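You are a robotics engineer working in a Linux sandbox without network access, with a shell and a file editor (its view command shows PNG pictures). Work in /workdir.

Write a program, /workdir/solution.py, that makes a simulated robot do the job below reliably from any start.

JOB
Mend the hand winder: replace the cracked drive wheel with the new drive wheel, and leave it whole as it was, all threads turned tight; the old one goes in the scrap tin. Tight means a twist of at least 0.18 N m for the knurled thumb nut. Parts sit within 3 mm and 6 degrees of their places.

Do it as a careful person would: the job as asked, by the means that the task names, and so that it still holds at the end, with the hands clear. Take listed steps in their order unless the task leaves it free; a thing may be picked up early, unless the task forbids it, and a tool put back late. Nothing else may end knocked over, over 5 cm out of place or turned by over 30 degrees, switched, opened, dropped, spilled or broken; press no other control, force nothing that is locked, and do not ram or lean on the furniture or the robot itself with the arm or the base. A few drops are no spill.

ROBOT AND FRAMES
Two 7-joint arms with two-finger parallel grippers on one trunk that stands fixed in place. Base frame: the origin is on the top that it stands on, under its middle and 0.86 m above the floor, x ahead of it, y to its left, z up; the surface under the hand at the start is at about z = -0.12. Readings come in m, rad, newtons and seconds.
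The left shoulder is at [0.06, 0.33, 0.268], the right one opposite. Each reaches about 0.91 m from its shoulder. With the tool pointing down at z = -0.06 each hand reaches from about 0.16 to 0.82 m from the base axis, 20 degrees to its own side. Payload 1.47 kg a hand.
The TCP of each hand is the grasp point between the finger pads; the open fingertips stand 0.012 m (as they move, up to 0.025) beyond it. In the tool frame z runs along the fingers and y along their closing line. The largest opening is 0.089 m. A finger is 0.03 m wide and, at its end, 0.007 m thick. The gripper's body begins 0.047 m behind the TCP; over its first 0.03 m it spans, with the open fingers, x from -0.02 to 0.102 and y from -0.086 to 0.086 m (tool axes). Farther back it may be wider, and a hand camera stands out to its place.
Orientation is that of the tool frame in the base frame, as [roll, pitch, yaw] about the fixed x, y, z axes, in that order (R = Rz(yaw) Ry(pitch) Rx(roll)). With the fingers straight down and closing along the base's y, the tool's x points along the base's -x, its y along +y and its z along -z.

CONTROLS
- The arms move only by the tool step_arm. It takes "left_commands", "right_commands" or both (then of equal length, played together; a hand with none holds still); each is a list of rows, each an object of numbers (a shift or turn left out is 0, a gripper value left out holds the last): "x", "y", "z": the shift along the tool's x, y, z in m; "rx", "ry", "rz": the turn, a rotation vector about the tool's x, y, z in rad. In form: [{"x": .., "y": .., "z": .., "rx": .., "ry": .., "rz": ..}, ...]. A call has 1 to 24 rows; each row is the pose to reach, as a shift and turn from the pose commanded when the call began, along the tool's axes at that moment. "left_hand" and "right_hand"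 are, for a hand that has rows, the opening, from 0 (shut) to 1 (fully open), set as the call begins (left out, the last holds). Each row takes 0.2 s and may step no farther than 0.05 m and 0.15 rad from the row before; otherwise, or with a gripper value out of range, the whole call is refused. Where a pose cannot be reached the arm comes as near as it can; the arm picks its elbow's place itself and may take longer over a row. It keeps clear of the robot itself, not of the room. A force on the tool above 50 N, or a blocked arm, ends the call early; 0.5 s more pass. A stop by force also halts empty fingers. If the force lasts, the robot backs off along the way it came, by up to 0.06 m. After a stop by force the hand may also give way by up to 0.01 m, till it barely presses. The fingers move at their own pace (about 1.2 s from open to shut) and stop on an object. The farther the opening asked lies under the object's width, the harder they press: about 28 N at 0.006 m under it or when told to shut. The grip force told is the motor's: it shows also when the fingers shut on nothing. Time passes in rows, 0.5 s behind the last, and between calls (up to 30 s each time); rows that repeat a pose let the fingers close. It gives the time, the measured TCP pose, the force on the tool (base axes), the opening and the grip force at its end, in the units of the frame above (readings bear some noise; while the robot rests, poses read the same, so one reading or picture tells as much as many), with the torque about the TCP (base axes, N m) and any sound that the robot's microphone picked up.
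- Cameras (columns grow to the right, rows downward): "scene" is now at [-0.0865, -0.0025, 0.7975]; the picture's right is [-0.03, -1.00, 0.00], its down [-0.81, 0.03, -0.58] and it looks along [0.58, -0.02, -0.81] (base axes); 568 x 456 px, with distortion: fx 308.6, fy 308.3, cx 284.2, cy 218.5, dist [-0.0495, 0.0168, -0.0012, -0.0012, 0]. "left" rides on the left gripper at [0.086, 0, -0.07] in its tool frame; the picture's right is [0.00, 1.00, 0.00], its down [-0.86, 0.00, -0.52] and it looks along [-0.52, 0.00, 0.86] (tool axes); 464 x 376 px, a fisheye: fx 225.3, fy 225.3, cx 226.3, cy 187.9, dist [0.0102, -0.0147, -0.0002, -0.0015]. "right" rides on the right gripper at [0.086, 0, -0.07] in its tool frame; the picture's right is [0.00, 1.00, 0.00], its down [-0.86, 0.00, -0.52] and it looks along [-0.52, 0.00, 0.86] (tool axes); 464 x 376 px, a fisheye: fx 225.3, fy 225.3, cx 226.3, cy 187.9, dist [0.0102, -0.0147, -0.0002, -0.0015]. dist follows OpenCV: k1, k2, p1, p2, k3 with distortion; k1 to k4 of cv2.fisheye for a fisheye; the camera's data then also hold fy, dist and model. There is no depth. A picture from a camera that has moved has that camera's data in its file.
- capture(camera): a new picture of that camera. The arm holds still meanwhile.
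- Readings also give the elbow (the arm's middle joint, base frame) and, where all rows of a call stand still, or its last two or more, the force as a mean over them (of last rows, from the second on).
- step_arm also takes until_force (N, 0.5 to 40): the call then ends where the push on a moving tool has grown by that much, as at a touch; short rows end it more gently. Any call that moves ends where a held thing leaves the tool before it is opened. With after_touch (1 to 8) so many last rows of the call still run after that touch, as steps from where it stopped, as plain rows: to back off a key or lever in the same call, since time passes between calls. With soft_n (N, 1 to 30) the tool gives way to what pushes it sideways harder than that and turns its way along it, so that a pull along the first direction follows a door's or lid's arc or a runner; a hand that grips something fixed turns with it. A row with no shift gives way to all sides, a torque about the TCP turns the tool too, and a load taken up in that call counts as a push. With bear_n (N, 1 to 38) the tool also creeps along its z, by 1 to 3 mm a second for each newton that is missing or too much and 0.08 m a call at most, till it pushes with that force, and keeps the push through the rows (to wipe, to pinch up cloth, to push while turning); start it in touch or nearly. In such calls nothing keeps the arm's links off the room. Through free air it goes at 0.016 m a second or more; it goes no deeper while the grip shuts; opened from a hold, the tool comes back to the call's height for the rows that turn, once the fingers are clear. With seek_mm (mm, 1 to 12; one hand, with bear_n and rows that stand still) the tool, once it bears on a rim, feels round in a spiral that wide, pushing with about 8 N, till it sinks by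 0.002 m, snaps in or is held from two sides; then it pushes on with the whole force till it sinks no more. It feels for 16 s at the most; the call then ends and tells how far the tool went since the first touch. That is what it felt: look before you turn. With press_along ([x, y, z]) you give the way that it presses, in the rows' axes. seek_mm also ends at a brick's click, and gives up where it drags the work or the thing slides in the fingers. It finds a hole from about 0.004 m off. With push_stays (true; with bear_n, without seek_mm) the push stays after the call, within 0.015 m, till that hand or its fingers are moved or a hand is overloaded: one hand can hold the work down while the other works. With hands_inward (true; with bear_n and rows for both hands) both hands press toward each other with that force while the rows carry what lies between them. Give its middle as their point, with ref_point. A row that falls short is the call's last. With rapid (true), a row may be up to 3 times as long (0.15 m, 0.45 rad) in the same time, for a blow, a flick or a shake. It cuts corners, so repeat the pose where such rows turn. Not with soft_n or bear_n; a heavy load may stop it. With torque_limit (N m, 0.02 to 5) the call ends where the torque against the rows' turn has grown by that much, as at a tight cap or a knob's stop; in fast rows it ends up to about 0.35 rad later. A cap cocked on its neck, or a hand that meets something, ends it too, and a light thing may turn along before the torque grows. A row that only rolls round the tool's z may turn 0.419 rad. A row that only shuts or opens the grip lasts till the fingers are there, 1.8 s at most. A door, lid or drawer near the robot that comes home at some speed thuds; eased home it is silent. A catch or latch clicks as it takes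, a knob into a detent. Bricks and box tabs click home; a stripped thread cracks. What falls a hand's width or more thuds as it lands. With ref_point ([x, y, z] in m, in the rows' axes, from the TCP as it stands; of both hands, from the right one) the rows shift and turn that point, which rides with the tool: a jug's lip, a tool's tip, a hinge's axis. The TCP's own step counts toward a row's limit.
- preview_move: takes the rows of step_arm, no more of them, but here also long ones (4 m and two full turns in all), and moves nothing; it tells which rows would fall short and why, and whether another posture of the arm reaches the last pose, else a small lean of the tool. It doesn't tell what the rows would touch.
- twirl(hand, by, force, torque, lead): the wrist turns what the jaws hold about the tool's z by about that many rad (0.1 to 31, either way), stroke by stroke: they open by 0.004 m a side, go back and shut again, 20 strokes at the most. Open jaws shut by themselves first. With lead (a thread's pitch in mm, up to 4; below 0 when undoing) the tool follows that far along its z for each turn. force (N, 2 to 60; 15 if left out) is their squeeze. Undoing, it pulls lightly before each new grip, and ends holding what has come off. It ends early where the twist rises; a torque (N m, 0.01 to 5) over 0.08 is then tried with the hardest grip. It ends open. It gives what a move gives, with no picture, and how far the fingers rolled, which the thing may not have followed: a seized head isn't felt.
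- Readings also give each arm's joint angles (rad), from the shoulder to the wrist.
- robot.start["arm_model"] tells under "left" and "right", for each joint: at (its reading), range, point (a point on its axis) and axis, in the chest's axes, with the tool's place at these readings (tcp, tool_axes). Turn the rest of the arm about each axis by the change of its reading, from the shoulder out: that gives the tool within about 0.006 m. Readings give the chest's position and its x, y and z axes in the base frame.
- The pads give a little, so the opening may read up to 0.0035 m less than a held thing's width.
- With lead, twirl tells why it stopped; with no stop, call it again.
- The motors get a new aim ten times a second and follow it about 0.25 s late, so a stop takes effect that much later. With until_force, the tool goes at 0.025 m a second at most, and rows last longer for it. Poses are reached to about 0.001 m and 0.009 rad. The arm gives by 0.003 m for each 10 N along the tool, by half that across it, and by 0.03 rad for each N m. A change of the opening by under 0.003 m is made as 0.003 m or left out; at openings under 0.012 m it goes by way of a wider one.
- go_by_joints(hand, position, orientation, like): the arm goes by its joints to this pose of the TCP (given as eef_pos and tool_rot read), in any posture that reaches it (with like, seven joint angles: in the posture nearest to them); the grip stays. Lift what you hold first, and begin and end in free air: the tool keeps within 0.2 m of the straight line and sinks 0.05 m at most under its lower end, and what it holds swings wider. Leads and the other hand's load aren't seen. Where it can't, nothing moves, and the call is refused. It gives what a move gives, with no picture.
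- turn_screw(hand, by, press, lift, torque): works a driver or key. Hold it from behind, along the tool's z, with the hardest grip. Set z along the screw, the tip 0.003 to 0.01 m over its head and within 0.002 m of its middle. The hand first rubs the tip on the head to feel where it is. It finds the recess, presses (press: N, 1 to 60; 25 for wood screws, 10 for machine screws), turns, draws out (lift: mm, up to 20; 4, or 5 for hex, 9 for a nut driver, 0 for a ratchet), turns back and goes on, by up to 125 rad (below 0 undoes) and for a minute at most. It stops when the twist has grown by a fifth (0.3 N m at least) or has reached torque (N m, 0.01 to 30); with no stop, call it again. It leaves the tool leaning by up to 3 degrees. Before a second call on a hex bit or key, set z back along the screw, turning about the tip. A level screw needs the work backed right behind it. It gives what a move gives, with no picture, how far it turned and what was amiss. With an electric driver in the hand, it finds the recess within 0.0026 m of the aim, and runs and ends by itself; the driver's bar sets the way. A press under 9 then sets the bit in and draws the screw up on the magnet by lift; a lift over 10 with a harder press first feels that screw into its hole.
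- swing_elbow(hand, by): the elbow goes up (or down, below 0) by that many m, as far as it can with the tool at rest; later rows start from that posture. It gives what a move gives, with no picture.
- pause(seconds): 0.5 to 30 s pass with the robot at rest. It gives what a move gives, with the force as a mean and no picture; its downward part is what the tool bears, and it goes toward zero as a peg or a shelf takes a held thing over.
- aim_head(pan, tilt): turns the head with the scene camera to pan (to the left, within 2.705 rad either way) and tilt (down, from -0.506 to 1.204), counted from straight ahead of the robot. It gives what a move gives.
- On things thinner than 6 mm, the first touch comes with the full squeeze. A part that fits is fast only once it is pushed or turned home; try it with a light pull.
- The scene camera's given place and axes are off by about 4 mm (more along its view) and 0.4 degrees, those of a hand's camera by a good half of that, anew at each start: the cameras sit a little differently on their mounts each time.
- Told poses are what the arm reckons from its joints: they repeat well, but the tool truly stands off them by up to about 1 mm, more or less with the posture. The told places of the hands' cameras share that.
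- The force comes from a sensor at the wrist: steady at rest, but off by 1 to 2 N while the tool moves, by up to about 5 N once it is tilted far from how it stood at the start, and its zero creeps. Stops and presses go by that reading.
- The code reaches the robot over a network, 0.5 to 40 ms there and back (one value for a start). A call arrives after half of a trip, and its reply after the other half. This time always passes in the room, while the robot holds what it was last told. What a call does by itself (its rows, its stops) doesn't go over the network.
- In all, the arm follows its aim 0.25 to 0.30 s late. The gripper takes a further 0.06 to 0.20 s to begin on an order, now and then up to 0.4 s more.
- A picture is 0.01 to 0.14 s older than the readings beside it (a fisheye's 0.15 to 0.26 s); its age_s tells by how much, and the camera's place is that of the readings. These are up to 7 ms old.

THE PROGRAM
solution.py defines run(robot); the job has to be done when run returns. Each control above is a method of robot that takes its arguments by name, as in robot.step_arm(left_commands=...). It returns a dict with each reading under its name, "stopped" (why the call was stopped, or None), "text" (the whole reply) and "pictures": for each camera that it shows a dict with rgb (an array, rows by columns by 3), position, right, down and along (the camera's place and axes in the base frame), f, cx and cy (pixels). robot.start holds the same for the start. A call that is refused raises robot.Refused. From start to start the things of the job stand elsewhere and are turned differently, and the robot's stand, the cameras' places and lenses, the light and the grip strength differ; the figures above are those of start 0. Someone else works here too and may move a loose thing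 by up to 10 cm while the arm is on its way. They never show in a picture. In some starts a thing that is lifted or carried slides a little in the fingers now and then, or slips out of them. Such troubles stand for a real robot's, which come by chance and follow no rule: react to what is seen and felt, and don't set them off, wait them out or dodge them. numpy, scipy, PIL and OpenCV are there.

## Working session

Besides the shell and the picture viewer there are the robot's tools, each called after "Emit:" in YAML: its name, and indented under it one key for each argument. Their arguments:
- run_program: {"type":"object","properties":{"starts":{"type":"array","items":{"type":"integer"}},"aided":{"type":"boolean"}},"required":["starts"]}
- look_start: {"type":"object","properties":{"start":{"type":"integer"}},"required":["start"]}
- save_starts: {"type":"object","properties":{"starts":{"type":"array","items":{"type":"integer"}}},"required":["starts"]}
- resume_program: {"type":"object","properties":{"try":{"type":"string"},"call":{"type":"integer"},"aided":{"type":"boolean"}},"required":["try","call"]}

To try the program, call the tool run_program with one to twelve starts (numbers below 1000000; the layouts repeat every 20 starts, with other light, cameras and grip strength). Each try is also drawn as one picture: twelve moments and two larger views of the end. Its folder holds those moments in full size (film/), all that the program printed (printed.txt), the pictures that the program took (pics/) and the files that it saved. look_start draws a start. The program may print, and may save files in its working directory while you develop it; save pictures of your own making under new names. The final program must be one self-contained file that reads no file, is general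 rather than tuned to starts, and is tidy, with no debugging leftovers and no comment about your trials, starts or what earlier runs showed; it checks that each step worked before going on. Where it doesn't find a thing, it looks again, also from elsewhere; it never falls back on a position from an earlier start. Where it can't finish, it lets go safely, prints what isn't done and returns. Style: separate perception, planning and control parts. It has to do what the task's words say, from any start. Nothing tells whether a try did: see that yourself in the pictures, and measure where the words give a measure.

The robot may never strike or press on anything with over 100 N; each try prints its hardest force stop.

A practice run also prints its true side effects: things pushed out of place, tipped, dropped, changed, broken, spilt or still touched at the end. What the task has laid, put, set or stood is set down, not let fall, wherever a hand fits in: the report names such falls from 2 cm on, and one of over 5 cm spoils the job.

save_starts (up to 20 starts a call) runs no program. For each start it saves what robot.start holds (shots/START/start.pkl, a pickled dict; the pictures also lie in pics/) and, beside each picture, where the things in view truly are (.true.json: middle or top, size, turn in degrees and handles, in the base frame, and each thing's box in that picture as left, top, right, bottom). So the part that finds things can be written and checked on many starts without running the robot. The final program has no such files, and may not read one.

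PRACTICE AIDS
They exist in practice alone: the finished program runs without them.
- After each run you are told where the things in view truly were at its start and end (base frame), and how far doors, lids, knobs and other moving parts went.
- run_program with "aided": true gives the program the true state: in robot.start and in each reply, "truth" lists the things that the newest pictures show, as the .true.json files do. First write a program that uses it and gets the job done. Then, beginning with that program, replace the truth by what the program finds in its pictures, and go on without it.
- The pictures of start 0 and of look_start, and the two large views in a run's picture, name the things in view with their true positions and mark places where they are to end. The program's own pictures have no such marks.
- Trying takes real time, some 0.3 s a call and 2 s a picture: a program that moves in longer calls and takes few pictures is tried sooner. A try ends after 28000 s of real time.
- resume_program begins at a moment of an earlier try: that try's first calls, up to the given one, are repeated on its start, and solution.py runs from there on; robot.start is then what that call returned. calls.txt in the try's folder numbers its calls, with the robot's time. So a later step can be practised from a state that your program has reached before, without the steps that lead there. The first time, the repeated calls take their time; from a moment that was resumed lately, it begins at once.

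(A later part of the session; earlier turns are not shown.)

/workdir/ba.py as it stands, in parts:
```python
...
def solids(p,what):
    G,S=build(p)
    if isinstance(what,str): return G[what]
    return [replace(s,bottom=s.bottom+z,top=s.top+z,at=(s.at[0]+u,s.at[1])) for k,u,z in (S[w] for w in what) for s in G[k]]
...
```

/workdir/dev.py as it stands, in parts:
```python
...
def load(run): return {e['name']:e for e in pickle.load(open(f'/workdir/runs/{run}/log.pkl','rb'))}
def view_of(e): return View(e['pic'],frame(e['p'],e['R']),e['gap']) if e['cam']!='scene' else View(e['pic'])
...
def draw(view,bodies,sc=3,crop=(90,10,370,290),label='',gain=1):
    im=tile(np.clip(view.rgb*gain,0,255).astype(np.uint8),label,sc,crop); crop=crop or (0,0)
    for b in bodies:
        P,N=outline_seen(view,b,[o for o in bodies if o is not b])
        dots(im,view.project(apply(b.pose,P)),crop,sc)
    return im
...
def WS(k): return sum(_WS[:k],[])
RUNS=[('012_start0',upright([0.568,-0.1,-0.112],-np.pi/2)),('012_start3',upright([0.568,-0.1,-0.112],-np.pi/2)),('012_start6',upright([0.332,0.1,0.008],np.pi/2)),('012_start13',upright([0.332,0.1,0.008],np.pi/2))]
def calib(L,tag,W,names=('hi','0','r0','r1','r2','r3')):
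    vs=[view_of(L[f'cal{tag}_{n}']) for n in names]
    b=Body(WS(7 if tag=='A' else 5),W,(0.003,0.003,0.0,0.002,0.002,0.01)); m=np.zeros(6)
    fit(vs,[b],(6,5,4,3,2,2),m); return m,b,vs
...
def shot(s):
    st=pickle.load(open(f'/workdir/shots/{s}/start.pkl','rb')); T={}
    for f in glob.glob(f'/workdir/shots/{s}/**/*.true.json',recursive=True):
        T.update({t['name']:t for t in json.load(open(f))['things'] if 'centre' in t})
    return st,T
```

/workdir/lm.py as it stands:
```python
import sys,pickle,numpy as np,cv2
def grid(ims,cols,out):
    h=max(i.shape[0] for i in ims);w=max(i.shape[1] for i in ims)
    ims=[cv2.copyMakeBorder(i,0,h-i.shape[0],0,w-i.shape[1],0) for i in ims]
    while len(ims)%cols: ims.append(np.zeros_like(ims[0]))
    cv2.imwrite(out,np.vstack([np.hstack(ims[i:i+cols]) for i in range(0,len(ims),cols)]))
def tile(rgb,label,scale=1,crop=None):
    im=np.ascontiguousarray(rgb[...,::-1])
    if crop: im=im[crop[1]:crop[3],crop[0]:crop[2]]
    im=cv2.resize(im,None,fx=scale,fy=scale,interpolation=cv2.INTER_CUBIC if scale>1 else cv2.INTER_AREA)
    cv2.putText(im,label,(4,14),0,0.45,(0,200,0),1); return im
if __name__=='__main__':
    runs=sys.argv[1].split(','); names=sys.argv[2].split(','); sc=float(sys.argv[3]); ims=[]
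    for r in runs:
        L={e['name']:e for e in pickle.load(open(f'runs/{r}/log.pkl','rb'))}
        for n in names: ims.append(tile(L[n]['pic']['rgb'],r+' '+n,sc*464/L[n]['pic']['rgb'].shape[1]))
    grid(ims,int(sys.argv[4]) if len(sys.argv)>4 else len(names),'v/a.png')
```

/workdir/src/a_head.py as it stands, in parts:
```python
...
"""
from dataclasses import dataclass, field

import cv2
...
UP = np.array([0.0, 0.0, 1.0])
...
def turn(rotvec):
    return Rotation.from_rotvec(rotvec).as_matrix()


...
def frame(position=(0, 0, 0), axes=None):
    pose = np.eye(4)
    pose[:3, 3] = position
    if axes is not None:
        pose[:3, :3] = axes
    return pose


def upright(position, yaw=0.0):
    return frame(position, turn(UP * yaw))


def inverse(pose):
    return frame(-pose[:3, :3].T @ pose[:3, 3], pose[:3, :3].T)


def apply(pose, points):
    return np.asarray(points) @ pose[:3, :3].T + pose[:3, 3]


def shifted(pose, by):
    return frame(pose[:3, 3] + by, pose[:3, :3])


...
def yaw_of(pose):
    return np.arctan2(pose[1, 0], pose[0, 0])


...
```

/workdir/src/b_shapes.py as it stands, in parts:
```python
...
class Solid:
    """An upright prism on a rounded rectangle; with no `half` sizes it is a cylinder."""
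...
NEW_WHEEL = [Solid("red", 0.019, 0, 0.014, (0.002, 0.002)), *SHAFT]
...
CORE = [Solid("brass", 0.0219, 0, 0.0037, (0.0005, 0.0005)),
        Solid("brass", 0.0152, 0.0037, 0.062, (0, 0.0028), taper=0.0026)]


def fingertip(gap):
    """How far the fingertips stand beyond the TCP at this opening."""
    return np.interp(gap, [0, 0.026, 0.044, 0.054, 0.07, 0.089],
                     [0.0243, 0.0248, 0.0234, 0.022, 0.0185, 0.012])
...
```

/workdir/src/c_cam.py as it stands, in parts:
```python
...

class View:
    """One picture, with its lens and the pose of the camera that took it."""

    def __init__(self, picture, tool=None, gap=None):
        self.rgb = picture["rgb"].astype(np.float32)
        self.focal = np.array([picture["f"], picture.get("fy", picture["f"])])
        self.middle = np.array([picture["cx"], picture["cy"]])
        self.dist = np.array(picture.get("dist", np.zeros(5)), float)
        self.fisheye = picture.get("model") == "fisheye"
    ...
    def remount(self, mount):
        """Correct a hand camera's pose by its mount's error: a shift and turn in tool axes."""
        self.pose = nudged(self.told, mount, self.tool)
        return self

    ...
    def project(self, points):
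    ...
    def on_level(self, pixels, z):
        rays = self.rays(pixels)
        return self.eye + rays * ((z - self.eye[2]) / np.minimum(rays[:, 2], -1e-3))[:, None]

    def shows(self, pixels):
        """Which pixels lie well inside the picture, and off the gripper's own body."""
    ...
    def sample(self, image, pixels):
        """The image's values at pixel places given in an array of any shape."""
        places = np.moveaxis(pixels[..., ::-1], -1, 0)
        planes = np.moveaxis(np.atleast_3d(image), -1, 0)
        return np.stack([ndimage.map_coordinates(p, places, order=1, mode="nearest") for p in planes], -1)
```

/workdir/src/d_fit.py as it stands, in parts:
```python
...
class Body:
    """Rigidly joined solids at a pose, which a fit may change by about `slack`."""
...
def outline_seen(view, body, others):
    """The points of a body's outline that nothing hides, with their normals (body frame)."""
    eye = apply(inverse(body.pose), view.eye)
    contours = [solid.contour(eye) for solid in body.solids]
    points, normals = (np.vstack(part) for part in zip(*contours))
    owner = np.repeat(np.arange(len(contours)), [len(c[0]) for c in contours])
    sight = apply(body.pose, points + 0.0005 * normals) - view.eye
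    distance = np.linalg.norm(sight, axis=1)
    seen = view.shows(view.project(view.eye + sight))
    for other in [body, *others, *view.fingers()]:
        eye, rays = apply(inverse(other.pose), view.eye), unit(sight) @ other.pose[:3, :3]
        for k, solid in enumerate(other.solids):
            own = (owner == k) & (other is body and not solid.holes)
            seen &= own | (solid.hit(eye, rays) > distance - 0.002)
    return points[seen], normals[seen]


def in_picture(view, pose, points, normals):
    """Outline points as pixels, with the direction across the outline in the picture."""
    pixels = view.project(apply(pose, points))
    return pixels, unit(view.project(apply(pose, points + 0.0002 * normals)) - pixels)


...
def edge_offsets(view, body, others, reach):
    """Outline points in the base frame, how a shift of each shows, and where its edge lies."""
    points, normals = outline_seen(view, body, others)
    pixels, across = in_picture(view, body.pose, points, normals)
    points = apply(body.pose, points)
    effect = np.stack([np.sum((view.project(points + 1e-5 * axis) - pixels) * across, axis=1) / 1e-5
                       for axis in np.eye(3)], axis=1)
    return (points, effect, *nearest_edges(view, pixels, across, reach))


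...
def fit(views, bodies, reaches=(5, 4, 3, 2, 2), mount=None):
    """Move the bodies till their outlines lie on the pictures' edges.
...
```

View /workdir/v/a.png

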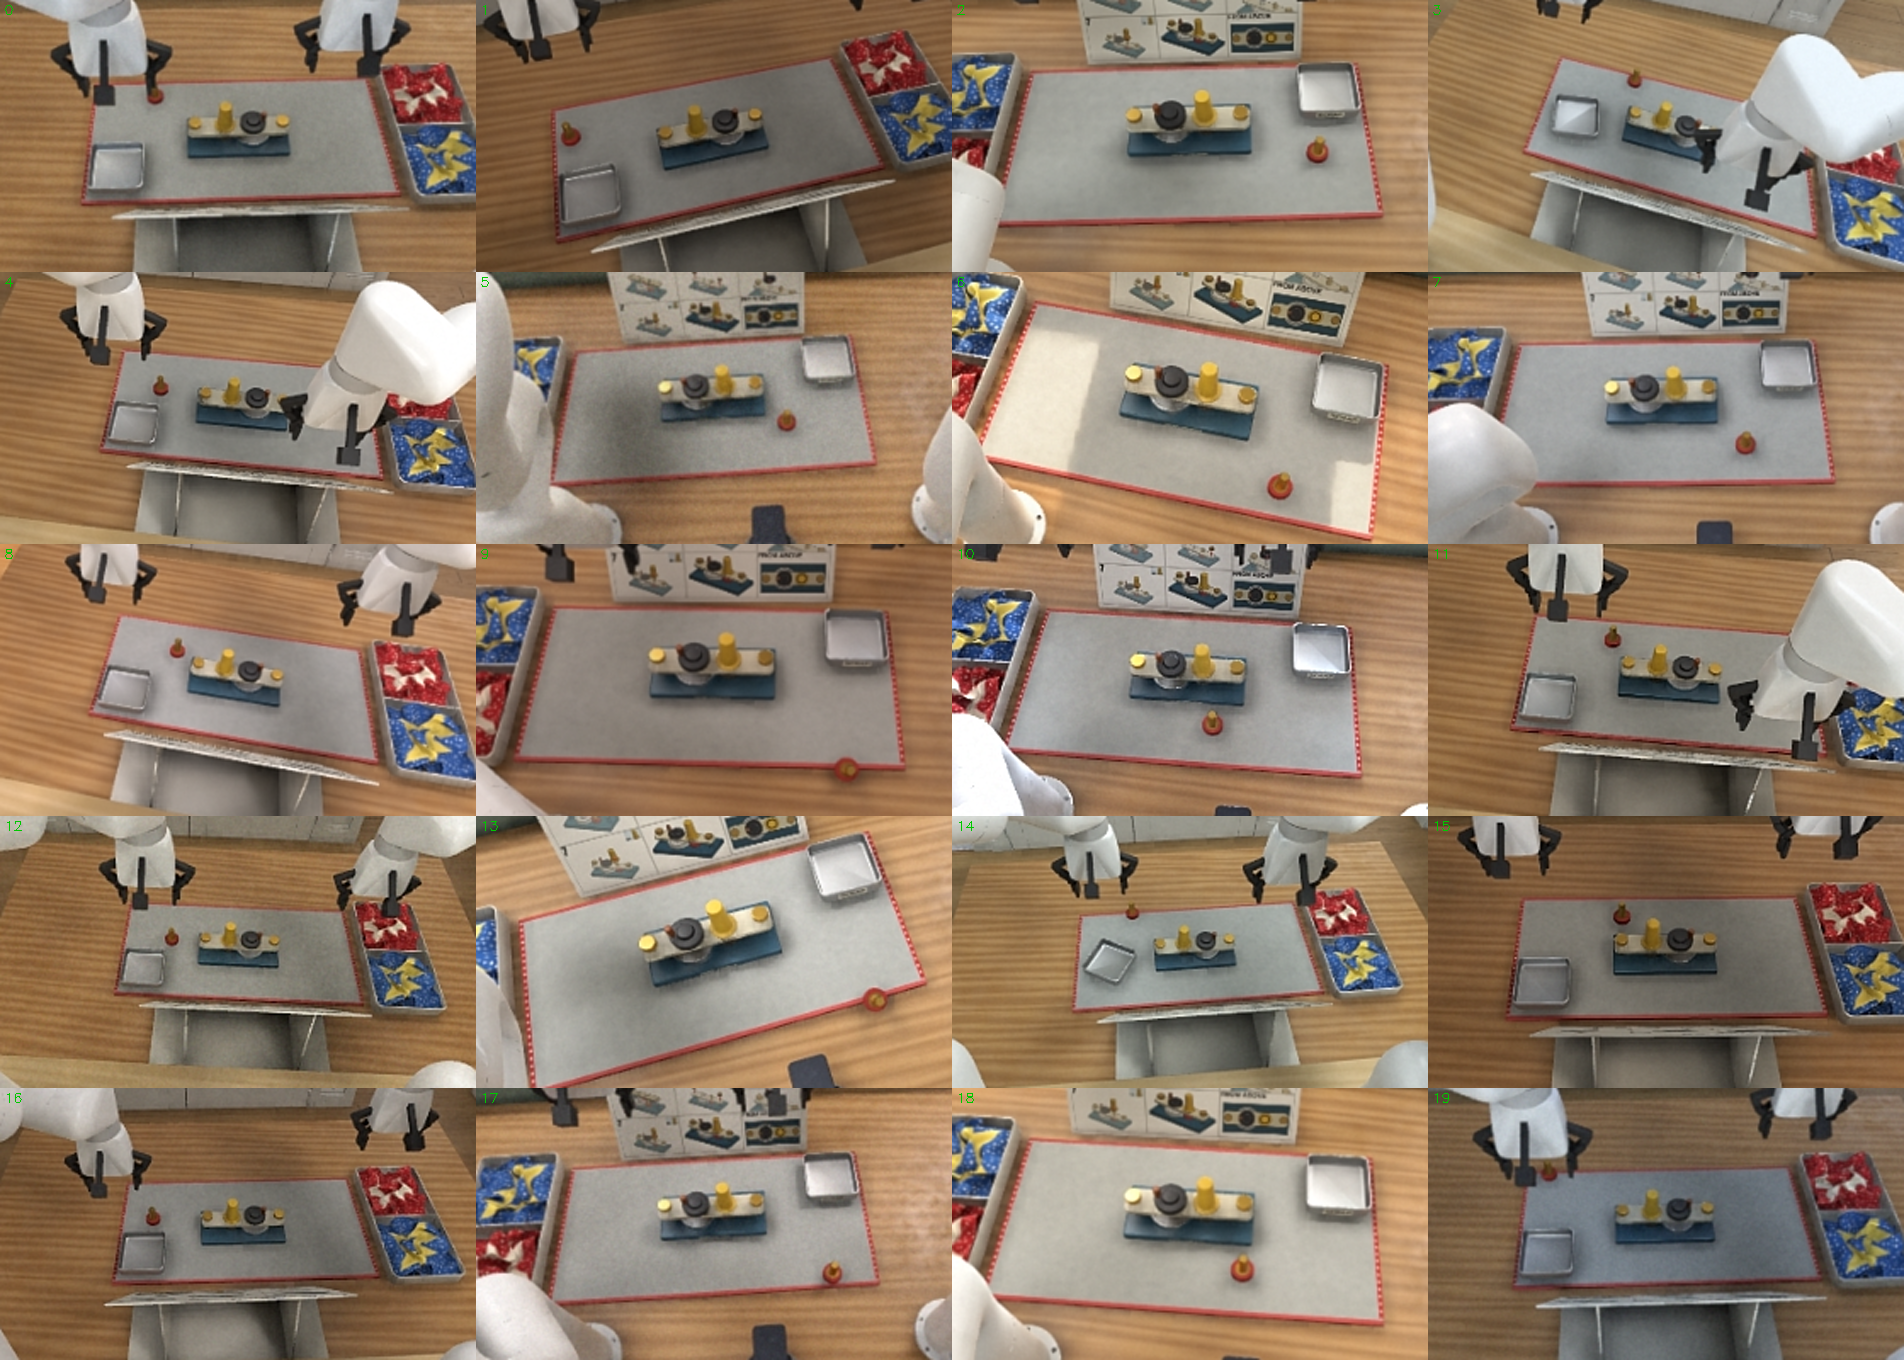

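```bash
cd /workdir; python3 - <<'E'
s=open('src/b_shapes.py').read()
s=s.replace('''taper=0.0026)]
''','''taper=0.0026)]
TIN = [Solid("steel", 0.012, 0, 0.027, (0, 0), half=(0.055, 0.055)),
       Solid("steel", 0.012, 0.027, 0.028, (0, 0), half=(0.055, 0.055))]
BOARD_HALF, BOARD_THICK = np.array([0.32, 0.16]), 0.008
BOARD = [Solid("red", 0.002, -BOARD_THICK, 0, (0, 0), half=tuple(BOARD_HALF))]
''')
open('src/b_shapes.py','w').write(s)
s=open('src/a_head.py').read()
s=s.replace("from dataclasses import dataclass, field\n","from dataclasses import dataclass, replace\nfrom functools import cached_property\n")
open('src/a_head.py','w').write(s)
s=open('src/c_cam.py').read()
s=s.replace('''class View:''','''def ramp(value, low, high):
    return np.clip((value - low) / (high - low), 0, 1)


class View:''')
s+='''
    @cached_property
    def likeness(self):
        """For each of the parts' colours, how like it each pixel is (0 to 1)."""
        red, green, blue = np.moveaxis(np.log(cv2.GaussianBlur(self.rgb, (0, 0), 0.7) + 8), -1, 0)
        warm, yellow = red - green, green - blue
        grey = ramp(np.hypot(warm, yellow), 0.5, 0.25)
        return {"blue": ramp(-warm - yellow, 0.2, 0.5) * ramp(yellow, -0.6, -0.4),
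                "red": ramp(warm, 0.45, 0.75),
                "brass": ramp(yellow - warm, 0.1, 0.4) * ramp(yellow, 0.15, 0.4),
                "brown": ramp(warm, 0.15, 0.35),
                "dark": grey * ramp(green - np.percentile(green, 70), -0.3, -0.7),
                "steel": grey, "cream": grey}

    @cached_property
    def edges(self):
        """For each of eight directions, how clear an edge across it lies near each pixel."""
        smooth = np.sqrt(cv2.GaussianBlur(self.rgb, (0, 0), 0.8))
        down, right = np.gradient(smooth, axis=(0, 1))
        maps = []
        for angle in np.arange(8) * np.pi / 8:
            across = np.linalg.norm(np.cos(angle) * right + np.sin(angle) * down, axis=2)
            along = np.linalg.norm(np.cos(angle) * down - np.sin(angle) * right, axis=2)
            maps.append(cv2.GaussianBlur(ramp(across - along, 0.05, 0.5), (0, 0), 0.8))
        return np.array(maps)
'''
open('src/c_cam.py','w').write(s)
s=open('src/d_fit.py').read()
s=s.replace('''    """The points of a body's outline that nothing hides, with their normals (body frame)."""''','''    """A body's unhidden outline: points and normals in its frame, and the solid of each."""''').replace("return points[seen], normals[seen]","return points[seen], normals[seen], owner[seen]").replace("points, normals = outline_seen(view, body, others)","points, normals, _ = outline_seen(view, body, others)")
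open('src/d_fit.py','w').write(s)
s=open('dev.py').read().replace("P,N=outline_seen","P,N,_=outline_seen"); open('dev.py','w').write(s)
E
cat > src/e_find.py <<'E'


def grid(radius, spacing):
    """Level shifts that cover a square about the origin."""
    steps = np.arange(-round(radius / spacing), round(radius / spacing) + 1) * spacing
    return np.array([(x, y, 0.0) for x in steps for y in steps])


def match(view, body, others, shifts):
    """For each level shift of the body, how well its edges and colours match (0 to 1)."""
    points, normals, owner = outline_seen(view, body, others)
    if len(points) < 20:
        return np.zeros(len(shifts))
    some = np.linspace(0, len(points) - 1, min(len(points), 70)).astype(int)
    points, owner = points[some], owner[some]
    _, across = in_picture(view, body.pose, points, normals[some])
    pixels = view.project(apply(body.pose, points) + shifts[:, None])
    last = np.array(view.rgb.shape[1::-1]) - 1
    (columns, rows), (inner_columns, inner_rows) = (
        np.moveaxis(np.clip(np.rint(p), 0, last).astype(int), -1, 0)
        for p in (pixels, pixels - (2.5 if view.fisheye else 1.5) * across))
    direction = np.rint(np.arctan2(across[:, 1], across[:, 0]) * 8 / np.pi).astype(int) % 8
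    colour = np.empty(rows.shape)
    for k in set(owner):
        on = owner == k
        colour[:, on] = view.likeness[body.solids[k].colour][inner_rows[:, on], inner_columns[:, on]]
    edge = view.edges[direction, rows, columns]
    return np.mean(view.shows(pixels) * (0.15 + 0.85 * colour) * (0.2 + 0.8 * edge), axis=1)


def search(view, solids, guesses, radius, others=(), allowed=None):
    """The best match of the solids within `radius` of any guessed pose: (score, pose)."""
    best = 0.0, guesses[0]
    for guess in guesses:
        distance = np.linalg.norm(guess[:3, 3] - view.eye)
        cell = min(radius, 0.08 * distance)
        shifts = grid(cell, 1.5 * distance / view.focal[0])
        for centre in grid(radius - 0.01 * cell, 2 * cell):
            pose = shifted(guess, centre)
            scores = match(view, Body(solids, pose), others, shifts)
            if allowed:
                scores *= allowed(pose[:3, 3] + shifts)
            if scores.max() > best[0]:
                best = scores.max(), shifted(pose, shifts[scores.argmax()])
    return best


def turned(pose, angles):
    """The pose turned in place about the vertical by each of the angles."""
    return [frame(pose[:3, 3], turn(UP * angle) @ pose[:3, :3]) for angle in angles]


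def find_winder(view, solids):
    """The whole winder anywhere within the arms' reach, found by its blue base."""
    count, labels = cv2.connectedComponents((view.likeness["blue"] > 0.5).astype(np.uint8))
    sizes = np.bincount(labels.ravel())
    found = []
    for label in [k for k in np.argsort(-sizes) if k > 0 and sizes[k] > 40][:12]:
        pixels = np.argwhere(labels == label)[:, ::-1]
        guesses = []
        for level in np.arange(-0.35, 0.25, 0.05):
            points = view.on_level(pixels, level + 0.01)
            way = np.linalg.svd(points - points.mean(axis=0), full_matrices=False)[2][0]
            if 0.12 < np.ptp(points @ way) < 0.28 and np.linalg.norm(points.mean(axis=0)) < 1.0:
                guess = upright(points.mean(axis=0) - 0.01 * UP, np.arctan2(way[1], way[0]))
                guesses += turned(guess, [k + side for k in (-0.12, 0, 0.12) for side in (0, np.pi)])
        if guesses:
            body = Body(solids, search(view, solids, guesses, 0.06)[1], (0.03, 0.03, 0.05, 0, 0, 0.2))
            fit([view], [body], (3, 3, 2, 2, 2))
            found.append((match(view, body, (), np.zeros((1, 3)))[0], body.pose))
    return max(found, key=lambda f: f[0], default=(0.0, None))
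E
cat > t7.py <<'E'
exec(open('dev.py').read())
import time
ims=[]
for s in range(20):
    st,T=shot(s); v=View(st['pictures']['scene']); t=time.time()
    sc,W=find_winder(v,WS(7)); t1=time.time()-t
    tr=np.array([*T['winder base']['centre'][:2],T['winder base']['foot_top_z'][0]])
    sb,B=search(v,BOARD,turned(W,np.radians(np.arange(0,180,4))),0.07); b=Body(BOARD,B,(0.03,0.03,0.05,0,0,0.1)); fit([v],[b],(5,4,3,2,2))
    B=b.pose; W=frame(v.on_level(v.project(W[:3,3]),B[2,3])[0],W[:3,:3]); wb=Body(WS(7),W,(0.01,0.01,0,0,0,0.1)); fit([v],[wb],(2,2,2))
    on=lambda p: np.all(np.abs(apply(inverse(B),p)[:,:2])<BOARD_HALF+0.03,axis=1)
    sw,Pw=search(v,NEW_WHEEL,[B],0.35,[wb],on)
    stn,Pt=search(v,TIN,turned(B,np.radians(np.arange(0,90,10))),0.35,[wb],on)
    print(s,f'W {sc:.2f}',np.round((wb.pose[:3,3]-tr)*1e3),round(np.degrees(yaw_of(wb.pose)),1),f'B {sb:.2f} {b.support:.2f}',np.round((B[:2,3]-T['mending board']['centre'][:2])*1e3),f'wheel {sw:.2f}',np.round((Pw[:2,3]-T['drive wheel']['centre'][:2])*1e3),f'tin {stn:.2f}',np.round((Pt[:2,3]-T['scrap tin']['centre'][:2])*1e3),round(t1,1),round(time.time()-t,1),flush=True)
E
python3 t7.py
```

```text
Traceback (most recent call last):
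  File "/workdir/t7.py", line 6, in <module>
    sc,W=find_winder(v,WS(7)); t1=time.time()-t
         ~~~~~~~~~~~^^^^^^^^^
  File "/workdir/src/e_find.py", line 68, in find_winder
    body = Body(solids, search(view, solids, guesses, 0.06)[1], (0.03, 0.03, 0.05, 0, 0, 0.2))
                        ~~~~~~^^^^^^^^^^^^^^^^^^^^^^^^^^^^^
  File "/workdir/src/e_find.py", line 37, in search
    shifts = grid(cell, 1.5 * distance / view.focal[0])
TypeError: grid() missing 1 required positional argument: 'out'
```

```bash
cd /workdir; sed -i 's/\bgrid(/lattice(/g' src/e_find.py; python3 t7.py
```

```text
0 W 0.28 [  90. -592. -266.] -125.5 B 0.20 0.41 [ 104. -647.] wheel 0.70 [  34. -786.] tin 0.82 [ 228. -881.] 2.3 4.5
1 W 0.53 [-7. 10. 12.] -89.8 B 0.29 0.85 [-17.  -1.] wheel 0.48 [-11.   7.] tin 0.70 [-15.  -6.] 2.6 8.5
2 W 0.72 [ 15.   3. -24.] 91.3 B 0.33 0.84 [14.  3.] wheel 0.59 [13. -3.] tin 0.86 [18. -7.] 6.2 12.1
3 W 0.59 [ 20.  -2. -18.] -91.4 B 0.16 0.84 [16. -3.] wheel 0.34 [27.  3.] tin 0.79 [18. -1.] 3.3 7.2
4 W 0.60 [ 8. -3. -5.] -89.8 B 0.21 0.65 [-1. -8.] wheel 0.48 [ 5. -2.] tin 0.74 [ 1. -0.] 4.6 8.4
5 W 0.59 [ 27.   7. -27.] 91.1 B 0.25 0.78 [25.  8.] wheel 0.77 [111. 123.] tin 0.82 [32.  1.] 1.9 5.6
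6 W 0.64 [ 12.   8. -25.] 91.0 B 0.37 0.88 [9. 8.] wheel 0.78 [147. 142.] tin 0.86 [13.  1.] 2.9 8.9
7 W 0.66 [ 9. 10. -9.] 91.1 B 0.24 0.73 [ 6. 10.] wheel 0.79 [118. 132.] tin 0.83 [9. 3.] 5.6 10.0
8 W 0.65 [ 16.  13. -23.] -90.2 B 0.24 0.98 [10. 14.] wheel 0.34 [19. 15.] tin 0.75 [11. 21.] 2.9 6.8
9 W 0.61 [ 15.   5. -22.] 90.8 B 0.40 0.87 [13.  5.] wheel 0.43 [16. -3.] tin 0.85 [18. -4.] 2.2 7.3
10 W 0.67 [  4.   8. -24.] 90.9 B 0.30 0.92 [-0.  9.] wheel 0.71 [113.  31.] tin 0.82 [5. 2.] 3.4 7.8
11 W 0.67 [ 21.  -2. -18.] -90.0 B 0.23 0.81 [16. -2.] wheel 0.58 [24.  3.] tin 0.76 [15.  2.] 2.6 7.3
12 W 0.24 [ -87. -359.   71.] 42.6 B 0.16 0.68 [ -25. -305.] wheel 0.48 [ -36. -148.] tin 0.64 [ -10. -605.] 1.5 4.9
13 W 0.70 [ 16.   3. -21.] 90.8 B 0.37 0.93 [13.  2.] wheel 0.77 [217. 198.] tin 0.86 [20. -4.] 6.0 11.2
14 W 0.66 [ 13.  -5. -11.] -89.4 B 0.17 0.84 [ 8. -6.] wheel 0.44 [17. -1.] tin 0.82 [13.  1.] 2.8 5.8
15 W 0.68 [ 13.   6. -19.] -90.3 B 0.34 0.96 [9. 7.] wheel 0.61 [15.  9.] tin 0.71 [10. 14.] 2.5 7.4
16 W 0.66 [ 35. -10. -53.] -90.6 B 0.25 0.83 [ 35. -70.] wheel 0.49 [  26. -204.] tin 0.82 [25.  1.] 3.4 6.6
17 W 0.61 [ 21.   3. -23.] 90.2 B 0.27 0.80 [20.  5.] wheel 0.83 [181. 205.] tin 0.83 [22. -7.] 3.1 6.6
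18 W 0.63 [ 15.   3. -17.] 90.1 B 0.32 0.85 [11.  5.] wheel 0.82 [127.  68.] tin 0.88 [13. -5.] 2.6 7.8
19 W 0.70 [ 27.   7. -24.] -89.8 B 0.15 0.65 [ 27. -31.] wheel 0.41 [34. 16.] tin 0.70 [19. 17.] 5.1 10.4
```

```bash
cd /workdir; cat > t8.py <<'E'
exec(open('dev.py').read())
def stats(v,X):
    c=v.sample(v.rgb,v.project(np.array(X))); l=np.log(c+8); return f'({l[0]-l[1]:.2f},{l[1]-l[2]:.2f},{c[1]:.0f})'
def wb(v):
    l=np.log(cv2.GaussianBlur(v.rgb,(0,0),0.7)+8); w=l[...,0]-l[...,1]; y=l[...,1]-l[...,2]
    c=np.zeros(2); ok=(v.rgb.max(2)<245)&(v.rgb[...,1]>70)
    for r in (0.25,0.15,0.1):
        m=ok&(np.hypot(w-c[0],y-c[1])<r); c=np.array([np.median(w[m]),np.median(y[m])])
    return c
for s in range(20):
    st,T=shot(s); v=View(st['pictures']['scene']); z=T['winder base']['foot_top_z'][0]
    W=upright([*T['winder base']['centre'][:2],z],np.pi/2*np.sign(z))
    b=Body(WS(7),W,(0.02,0.02,0,0,0,0.1)); b.pose=search(v,WS(7),[W],0.03)[1]; fit([v],[b],(2,2,2)); d=b.pose[:3,3]-W[:3,3]; W=b.pose; sg=np.sign(z)
    P=lambda *x: stats(v,apply(W,x)); w=np.array(T['drive wheel']['centre'])+d
    print(s,'wb',np.round(wb(v),2),'board',P(0.15,-0.1,0),'blue',P(-0.06,0.042*sg,0.016),'core',P(-0.029,0,0.11),'nut',P(-0.09,0,0.064),'crank',P(0.029,0,0.07),'red',stats(v,w+[-0.018,0,-0.017]),'shaft',stats(v,w+[0,0,0.02]),'wood',P(-0.36,0,0))
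E
python3 t8.py
```

```text
Traceback (most recent call last):
  File "/workdir/t8.py", line 15, in <module>
    print(s,'wb',np.round(wb(v),2),'board',P(0.15,-0.1,0),'blue',P(-0.06,0.042*sg,0.016),'core',P(-0.029,0,0.11),'nut',P(-0.09,0,0.064),'crank',P(0.029,0,0.07),'red',stats(v,w+[-0.018,0,-0.017]),'shaft',stats(v,w+[0,0,0.02]),'wood',P(-0.36,0,0))
                                           ~^^^^^^^^^^^^^
  File "/workdir/t8.py", line 14, in <lambda>
    P=lambda *x: stats(v,apply(W,x)); w=np.array(T['drive wheel']['centre'])+d
                 ~~~~~^^^^^^^^^^^^^^
  File "/workdir/t8.py", line 3, in stats
    c=v.sample(v.rgb,v.project(np.array(X))); l=np.log(c+8); return f'({l[0]-l[1]:.2f},{l[1]-l[2]:.2f},{c[1]:.0f})'
  File "/workdir/src/c_cam.py", line 81, in sample
    return np.stack([ndimage.map_coordinates(p, places, order=1, mode="nearest") for p in planes], -1)
                     ~~~~~~~~~~~~~~~~~~~~~~~^^^^^^^^^^^^^^^^^^^^^^^^^^^^^^^^^^^^
RuntimeError: input and output rank must be > 0
```

```bash
cd /workdir; sed -i 's/c=v.sample(v.rgb,v.project(np.array(X)))/c=v.sample(v.rgb,v.project(np.array([X])))[0]/' t8.py; python3 t8.py
```

```text
0 wb [0.01 0.03] board (0.00,0.07,135) blue (-0.28,-0.12,71) core (0.20,0.79,156) nut (0.21,0.74,140) crank (0.00,0.02,65) red (0.76,0.10,34) shaft (0.16,0.41,28) wood (0.26,0.41,123)
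1 wb [0.04 0.06] board (0.03,0.06,99) blue (-0.29,-0.13,54) core (0.22,0.81,122) nut (0.27,0.75,101) crank (0.04,0.01,47) red (1.06,0.17,26) shaft (0.23,0.55,87) wood (0.29,0.42,94)
2 wb [0.01 0.05] board (-0.00,0.05,165) blue (-0.32,-0.13,70) core (0.18,0.95,186) nut (0.24,0.79,124) crank (-0.01,0.01,56) red (0.79,0.13,31) shaft (0.23,0.63,133) wood (0.23,0.30,144)
3 wb [-0.03  0.01] board (-0.04,0.01,168) blue (-0.26,-0.15,66) core (0.14,0.76,180) nut (0.18,0.69,148) crank (-0.04,-0.03,71) red (0.60,0.07,40) shaft (0.24,0.69,89) wood (0.21,0.38,134)
4 wb [0.03 0.06] board (0.01,0.05,139) blue (-0.29,-0.14,62) core (0.19,0.83,152) nut (0.25,0.74,117) crank (0.00,0.00,58) red (0.94,0.21,24) shaft (0.21,0.48,88) wood (0.28,0.40,123)
5 wb [0.04 0.05] board (0.02,0.04,151) blue (-0.29,-0.13,62) core (0.20,0.81,178) nut (0.27,0.79,124) crank (0.02,0.02,76) red (0.42,0.04,63) shaft (0.27,0.61,110) wood (0.24,0.29,134)
6 wb [0.04 0.08] board (0.04,0.07,175) blue (-0.29,-0.10,85) core (0.19,0.91,198) nut (0.25,0.81,133) crank (0.05,0.03,79) red (0.65,0.14,52) shaft (0.27,0.68,135) wood (0.27,0.37,169)
7 wb [0.01 0.  ] board (-0.01,0.01,172) blue (-0.35,-0.18,70) core (0.18,0.83,190) nut (0.23,0.73,121) crank (-0.00,-0.05,79) red (0.78,0.09,49) shaft (0.23,0.51,113) wood (0.23,0.28,135)
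8 wb [0.05 0.04] board (0.03,0.03,129) blue (-0.31,-0.16,88) core (0.22,0.81,190) nut (0.26,0.69,139) crank (0.04,-0.03,65) red (0.77,0.11,48) shaft (0.23,0.43,99) wood (0.30,0.38,141)
9 wb [0.07 0.05] board (0.06,0.07,126) blue (-0.26,-0.12,60) core (0.26,0.92,158) nut (0.30,0.75,96) crank (0.07,0.00,62) red (0.35,0.35,80) shaft (0.43,0.67,74) wood (0.30,0.34,118)
10 wb [ 0.01 -0.01] board (0.01,0.04,154) blue (-0.28,-0.16,70) core (0.20,0.79,182) nut (0.22,0.69,130) crank (0.00,-0.03,78) red (0.77,0.05,36) shaft (0.23,0.54,141) wood (0.22,0.26,157)
11 wb [0.01 0.05] board (0.01,0.08,57) blue (-0.29,-0.13,57) core (0.20,0.87,158) nut (0.22,0.77,127) crank (0.01,0.01,59) red (1.35,0.11,7) shaft (0.22,0.65,79) wood (0.28,0.41,117)
12 wb [0.02 0.08] board (0.01,0.10,129) blue (-0.32,-0.10,77) core (0.20,0.86,166) nut (0.22,0.74,126) crank (0.04,0.02,60) red (0.84,0.30,30) shaft (0.23,0.54,87) wood (0.27,0.44,119)
13 wb [0.02 0.04] board (0.00,0.04,180) blue (-0.29,-0.15,80) core (0.11,0.77,227) nut (0.24,0.76,157) crank (-0.00,-0.01,100) red (0.28,0.33,117) shaft (0.27,0.61,120) wood (0.24,0.30,161)
14 wb [-0.02  0.04] board (-0.04,0.05,146) blue (-0.36,-0.15,81) core (0.15,0.73,172) nut (0.17,0.71,137) crank (-0.03,-0.01,67) red (0.74,0.17,28) shaft (0.27,0.75,85) wood (0.22,0.40,141)
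15 wb [0.03 0.04] board (0.02,0.07,96) blue (-0.37,-0.11,52) core (0.22,0.91,137) nut (0.25,0.77,98) crank (0.02,0.03,46) red (1.12,0.14,10) shaft (0.23,0.69,66) wood (0.30,0.41,94)
16 wb [0.03 0.06] board (0.00,0.07,107) blue (-0.35,-0.13,69) core (0.20,0.90,145) nut (0.23,0.70,103) crank (-0.02,0.01,48) red (1.05,0.19,15) shaft (0.23,0.50,70) wood (0.28,0.41,103)
17 wb [0.03 0.03] board (0.01,0.03,163) blue (-0.28,-0.14,70) core (0.18,0.86,195) nut (0.26,0.77,129) crank (0.05,-0.03,82) red (0.99,0.16,40) shaft (0.26,0.54,150) wood (0.24,0.26,157)
18 wb [0.04 0.07] board (0.02,0.07,188) blue (-0.27,-0.09,74) core (0.20,0.87,196) nut (0.25,0.79,138) crank (0.04,0.04,91) red (0.85,0.16,45) shaft (0.24,0.63,157) wood (0.24,0.30,165)
19 wb [-0.04 -0.03] board (-0.08,-0.04,95) blue (-0.41,-0.25,60) core (0.12,0.76,137) nut (0.18,0.60,103) crank (-0.06,-0.11,48) red (0.71,-0.02,37) shaft (0.19,0.52,87) wood (0.21,0.29,104)
```

```bash
cd /workdir; python3 - <<'E'
s=open('src/c_cam.py').read()
a=s.index('        warm, yellow = red'); b=s.index('    @cached_property\n    def edges')
s=s[:a]+'''        warm, yellow = red - green, green - blue
        for within in (0.25, 0.15, 0.1):    # take the light's own cast from what is nearly grey
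            plain = (np.hypot(warm, yellow) < within) & (green > 4.3) & (red < 5.53)
            if plain.sum() > 500:
                warm, yellow = warm - np.median(warm[plain]), yellow - np.median(yellow[plain])
        grey = ramp(np.hypot(warm, yellow), 0.38, 0.2)
        return {"blue": ramp(-warm - yellow, 0.15, 0.35) * ramp(yellow, -0.55, -0.35),
                "red": ramp(warm, 0.32, 0.55),
                "brass": ramp(yellow - warm, 0.08, 0.28) * ramp(yellow, 0.15, 0.35),
                "brown": ramp(warm, 0.12, 0.3),
                "dark": grey * ramp(green - np.percentile(green, 70), -0.25, -0.6),
                "grey": grey}

'''+s[b:]
open('src/c_cam.py','w').write(s)
s=open('src/b_shapes.py').read().replace('"steel"','"grey"').replace('"cream"','"grey"')
open('src/b_shapes.py','w').write(s)
E
cat > t8.py <<'E'
exec(open('dev.py').read())
run,W=RUNS[2]; L=load(run); m,b,vs=calib(L,'A',W)
v=vs[0]
for side in (1,-1):
    vv=side*np.arange(0.135,0.18,0.001); P=apply(b.pose,np.c_[0*vv-0.05,vv,0*vv]); print([(int(a*1e3),round(float(x),1)) for a,x in zip(vv,v.sample(v.likeness['red'],v.project(P))[:,0]) if x>0.05])
v=view_of(L['core_over']).remount(m); vv=np.arange(0.3,0.33,0.001)
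v=view_of(L['tin']).remount(calib(L,'B',W)[0]); P=apply(b.pose,np.c_[-vv,0*vv+0.02,0*vv]); print([(int(a*1e3),round(float(x),1)) for a,x in zip(vv,v.sample(v.likeness['red'],v.project(P))[:,0]) if x>0.05])
ims=[]
for run,W in RUNS:
    L=load(run); v=view_of(L['tin']).remount(calib(L,'B',W)[0]); t=[t for t in L['tin']['truth'] if t['name']=='scrap tin' and 'centre' in t][0]
    b=Body(TIN,upright([*t['centre'][:2],W[2,3]],np.radians(t['yaw'])),(0.003,0.003,0,0,0,0.03)); fit([v],[b]); print(b.pose[:3,3],t['centre'],b.support)
    ims.append(draw(v,[b],2,(90,40,370,320)))
for s in (0,6,12,19):
    v=View(shot(s)[0]['pictures']['scene']); k=v.likeness
    ims.append(tile((np.stack([np.maximum(k['red'],k['brass']),k['brass'],k['blue']],-1)*255).astype(np.uint8),str(s)))
grid(ims,4,'v/a.png')
E
python3 t8.py
```

```text
[(162, 0.2), (163, 0.6), (164, 0.9), (165, 1.0), (166, 1.0), (167, 1.0), (168, 1.0), (169, 0.8), (170, 0.5), (171, 0.2)]
[(-142, 0.1), (-143, 0.8), (-144, 1.0), (-145, 1.0), (-146, 1.0), (-147, 1.0), (-148, 1.0), (-149, 0.8), (-150, 0.6), (-151, 0.2)]
[(314, 0.1), (315, 0.3), (316, 0.2), (317, 0.2), (318, 0.3), (319, 0.8), (320, 1.0), (321, 1.0), (322, 0.9), (323, 0.2)]
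[ 0.493  0.149 -0.112] [0.493, 0.15, -0.098] 0.9102564102564102
[ 0.543  0.125 -0.112] [0.543, 0.125, -0.098] 0.907051282051282
[ 0.407 -0.153  0.008] [0.407, -0.15, 0.022] 0.8076923076923077
[ 0.406 -0.152  0.008] [0.407, -0.15, 0.022] 0.7371794871794872
```

View /workdir/v/a.png

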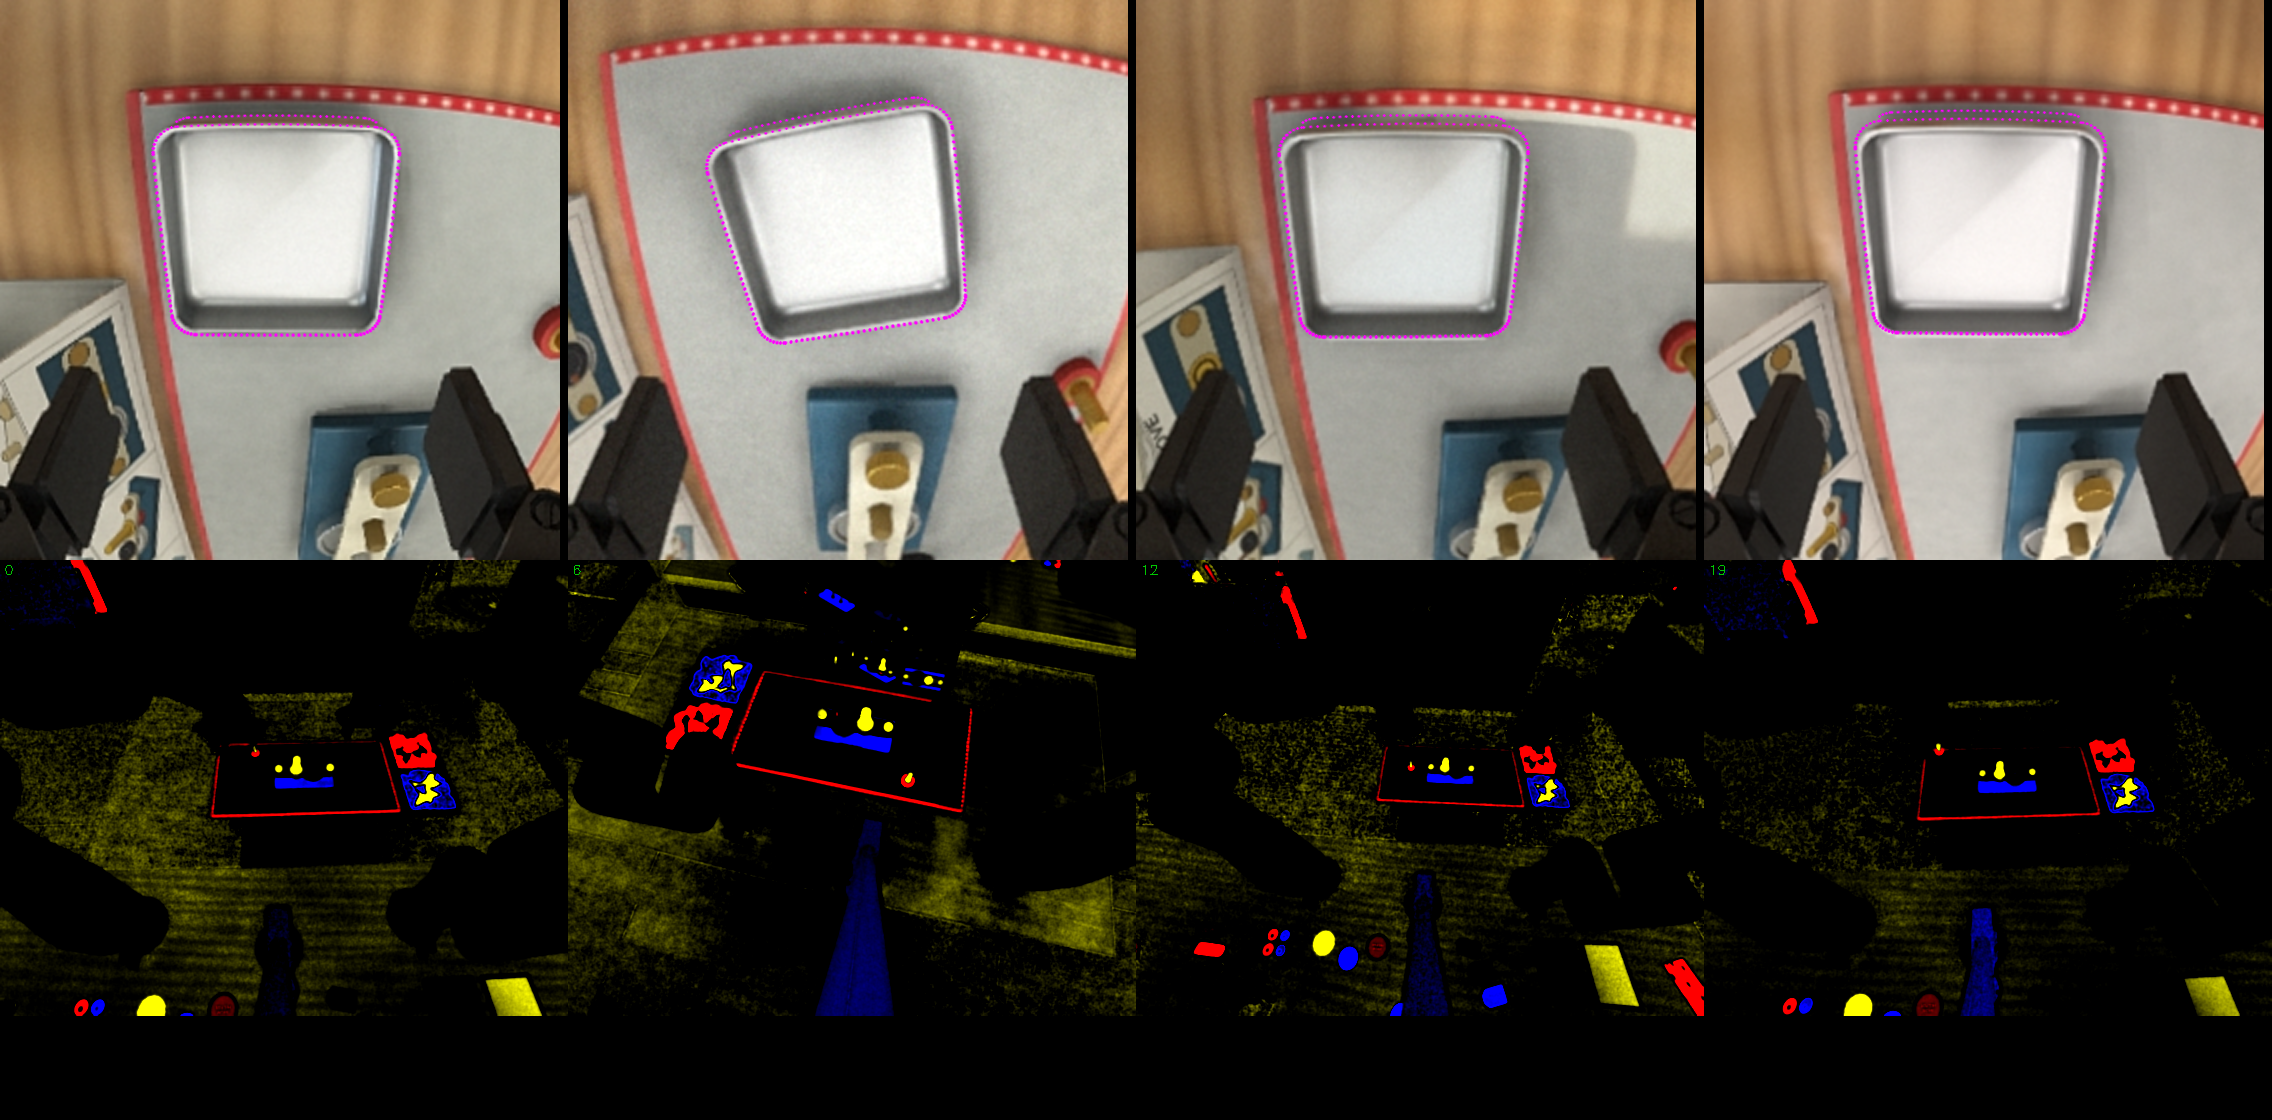

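```bash
cd /workdir; python3 - <<'E'
import pickle,numpy as np
np.set_printoptions(precision=3,suppress=True)
st=pickle.load(open('shots/0/start.pkl','rb'))
for h in ('left','right'):
    for k,v in st['arm_model'][h].items(): print(h,k,np.array(v).tolist() if k!='range' else v)
print(st['text'][:300])
E
grep -n "swing\|twirl\|preview" -r runs/*/printed.txt | head; cat runs/012_start3/printed.txt | grep -v "fine\|rel" | tail -12
```

```text
left at [0.51487, -0.03595, 0.00454, 2.16595, -0.00052, 1.01159, -2.62201]
left range [[-3.05433, 3.05433], [-2.02458, 2.05949], [-3.05433, 3.05433], [-0.05236, 3.15905], [-3.05433, 3.05433], [-1.65806, 3.10669], [-3.05433, 3.05433]]
left point [[0.06, 0.33, 0.0], [0.06, 0.33, 0.0], [0.0508, 0.3352, 0.2928], [0.0964, 0.3092, 0.2947], [0.3841, 0.1447, 0.1787], [0.3841, 0.1447, 0.1787], [0.4501, 0.107, 0.0817]]
left axis [[0.0, 0.0, -1.0], [0.4924, 0.8704, 0.0], [0.0313, -0.0177, -0.9994], [0.4963, 0.8682, 0.0002], [-0.736, 0.4206, 0.5306], [0.4965, 0.868, 0.0006], [-0.0002, -0.0006, 1.0]]
left slides [False, False, False, False, False, False, False]
left tcp [0.4502, 0.1071, -0.0681]
left tool_axes [[-1.0, 0.0, -0.0002], [0.0, 1.0, 0.0006], [0.0002, 0.0006, -1.0]]
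right at [1.59104, -0.39113, -1.27776, 2.19597, -0.42167, 1.10235, -2.60578]
right range [[-3.05433, 3.05433], [-2.02458, 2.05949], [-3.05433, 3.05433], [-0.05236, 3.15905], [-3.05433, 3.05433], [-1.65806, 3.10669], [-3.05433, 3.05433]]
right point [[0.06, -0.33, 0.0], [0.06, -0.33, 0.0], [0.0623, -0.4417, 0.2709], [0.1122, -0.4267, 0.2767], [0.4187, -0.2817, 0.1851], [0.4187, -0.2817, 0.1851], [0.484, -0.2429, 0.088]]
right axis [[0.0, 0.0, 1.0], [-0.9998, -0.0202, 0.0], [0.0077, -0.3812, 0.9245], [-0.3067, 0.879, 0.365], [0.7672, 0.4553, -0.4517], [-0.5104, 0.8599, -0.0002], [-0.0001, -0.0003, -1.0]]
right slides [False, False, False, False, False, False, False]
right tcp [0.484, -0.243, -0.0618]
right tool_axes [[-1.0, 0.0002, 0.0001], [0.0002, 1.0, -0.0003], [-0.0001, -0.0003, -1.0]]
time: 0.0
left_eef_pos: [0.4501, 0.107, 0.1999]
left_tool_rot: [3.142, 0.0, 3.141]
left_contact_force: [0.0, 0.0, 0.0]
left_wrist_torque: [0.0, 0.0, 0.0]
left_finger_gap: 0.0888
left_grip_force: 0.0
left_joint angles: [0.515, -0.037, 0.005, 2.166, 0.0, 1.012, -2.621]
left_elbow: [0.0959, 0.309, 0.56
put core [0.0002 0.0001 0.    ]
gripped krank 0.0541 27.4 [0.1, 0.1, 0.5]
put krank [0.0006 0.     0.0007]
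gripped krank2 0.0541 26.8 [-0.2, 0.0, 0.3]
put krank2 [-0.0004  0.      0.0007]
gripped core2 0.0289 27.6 [-0.2, 0.1, 0.3]
put core2 [-0.0003 -0.0007  0.0001]
wheel dist 0.7229655870095063
tool z [ 0.22133955 -0.11053289 -0.96891242]
STOP left 133.8 stopped in row 1 (left hand): the arm was blocked (upper arm on something outside); the commanded pose is now the measured one
gripped wheel 0.0161 27.9 [-0.9, -1.2, 0.0]
put wheel [0.0048 0.0011 0.0354]
```

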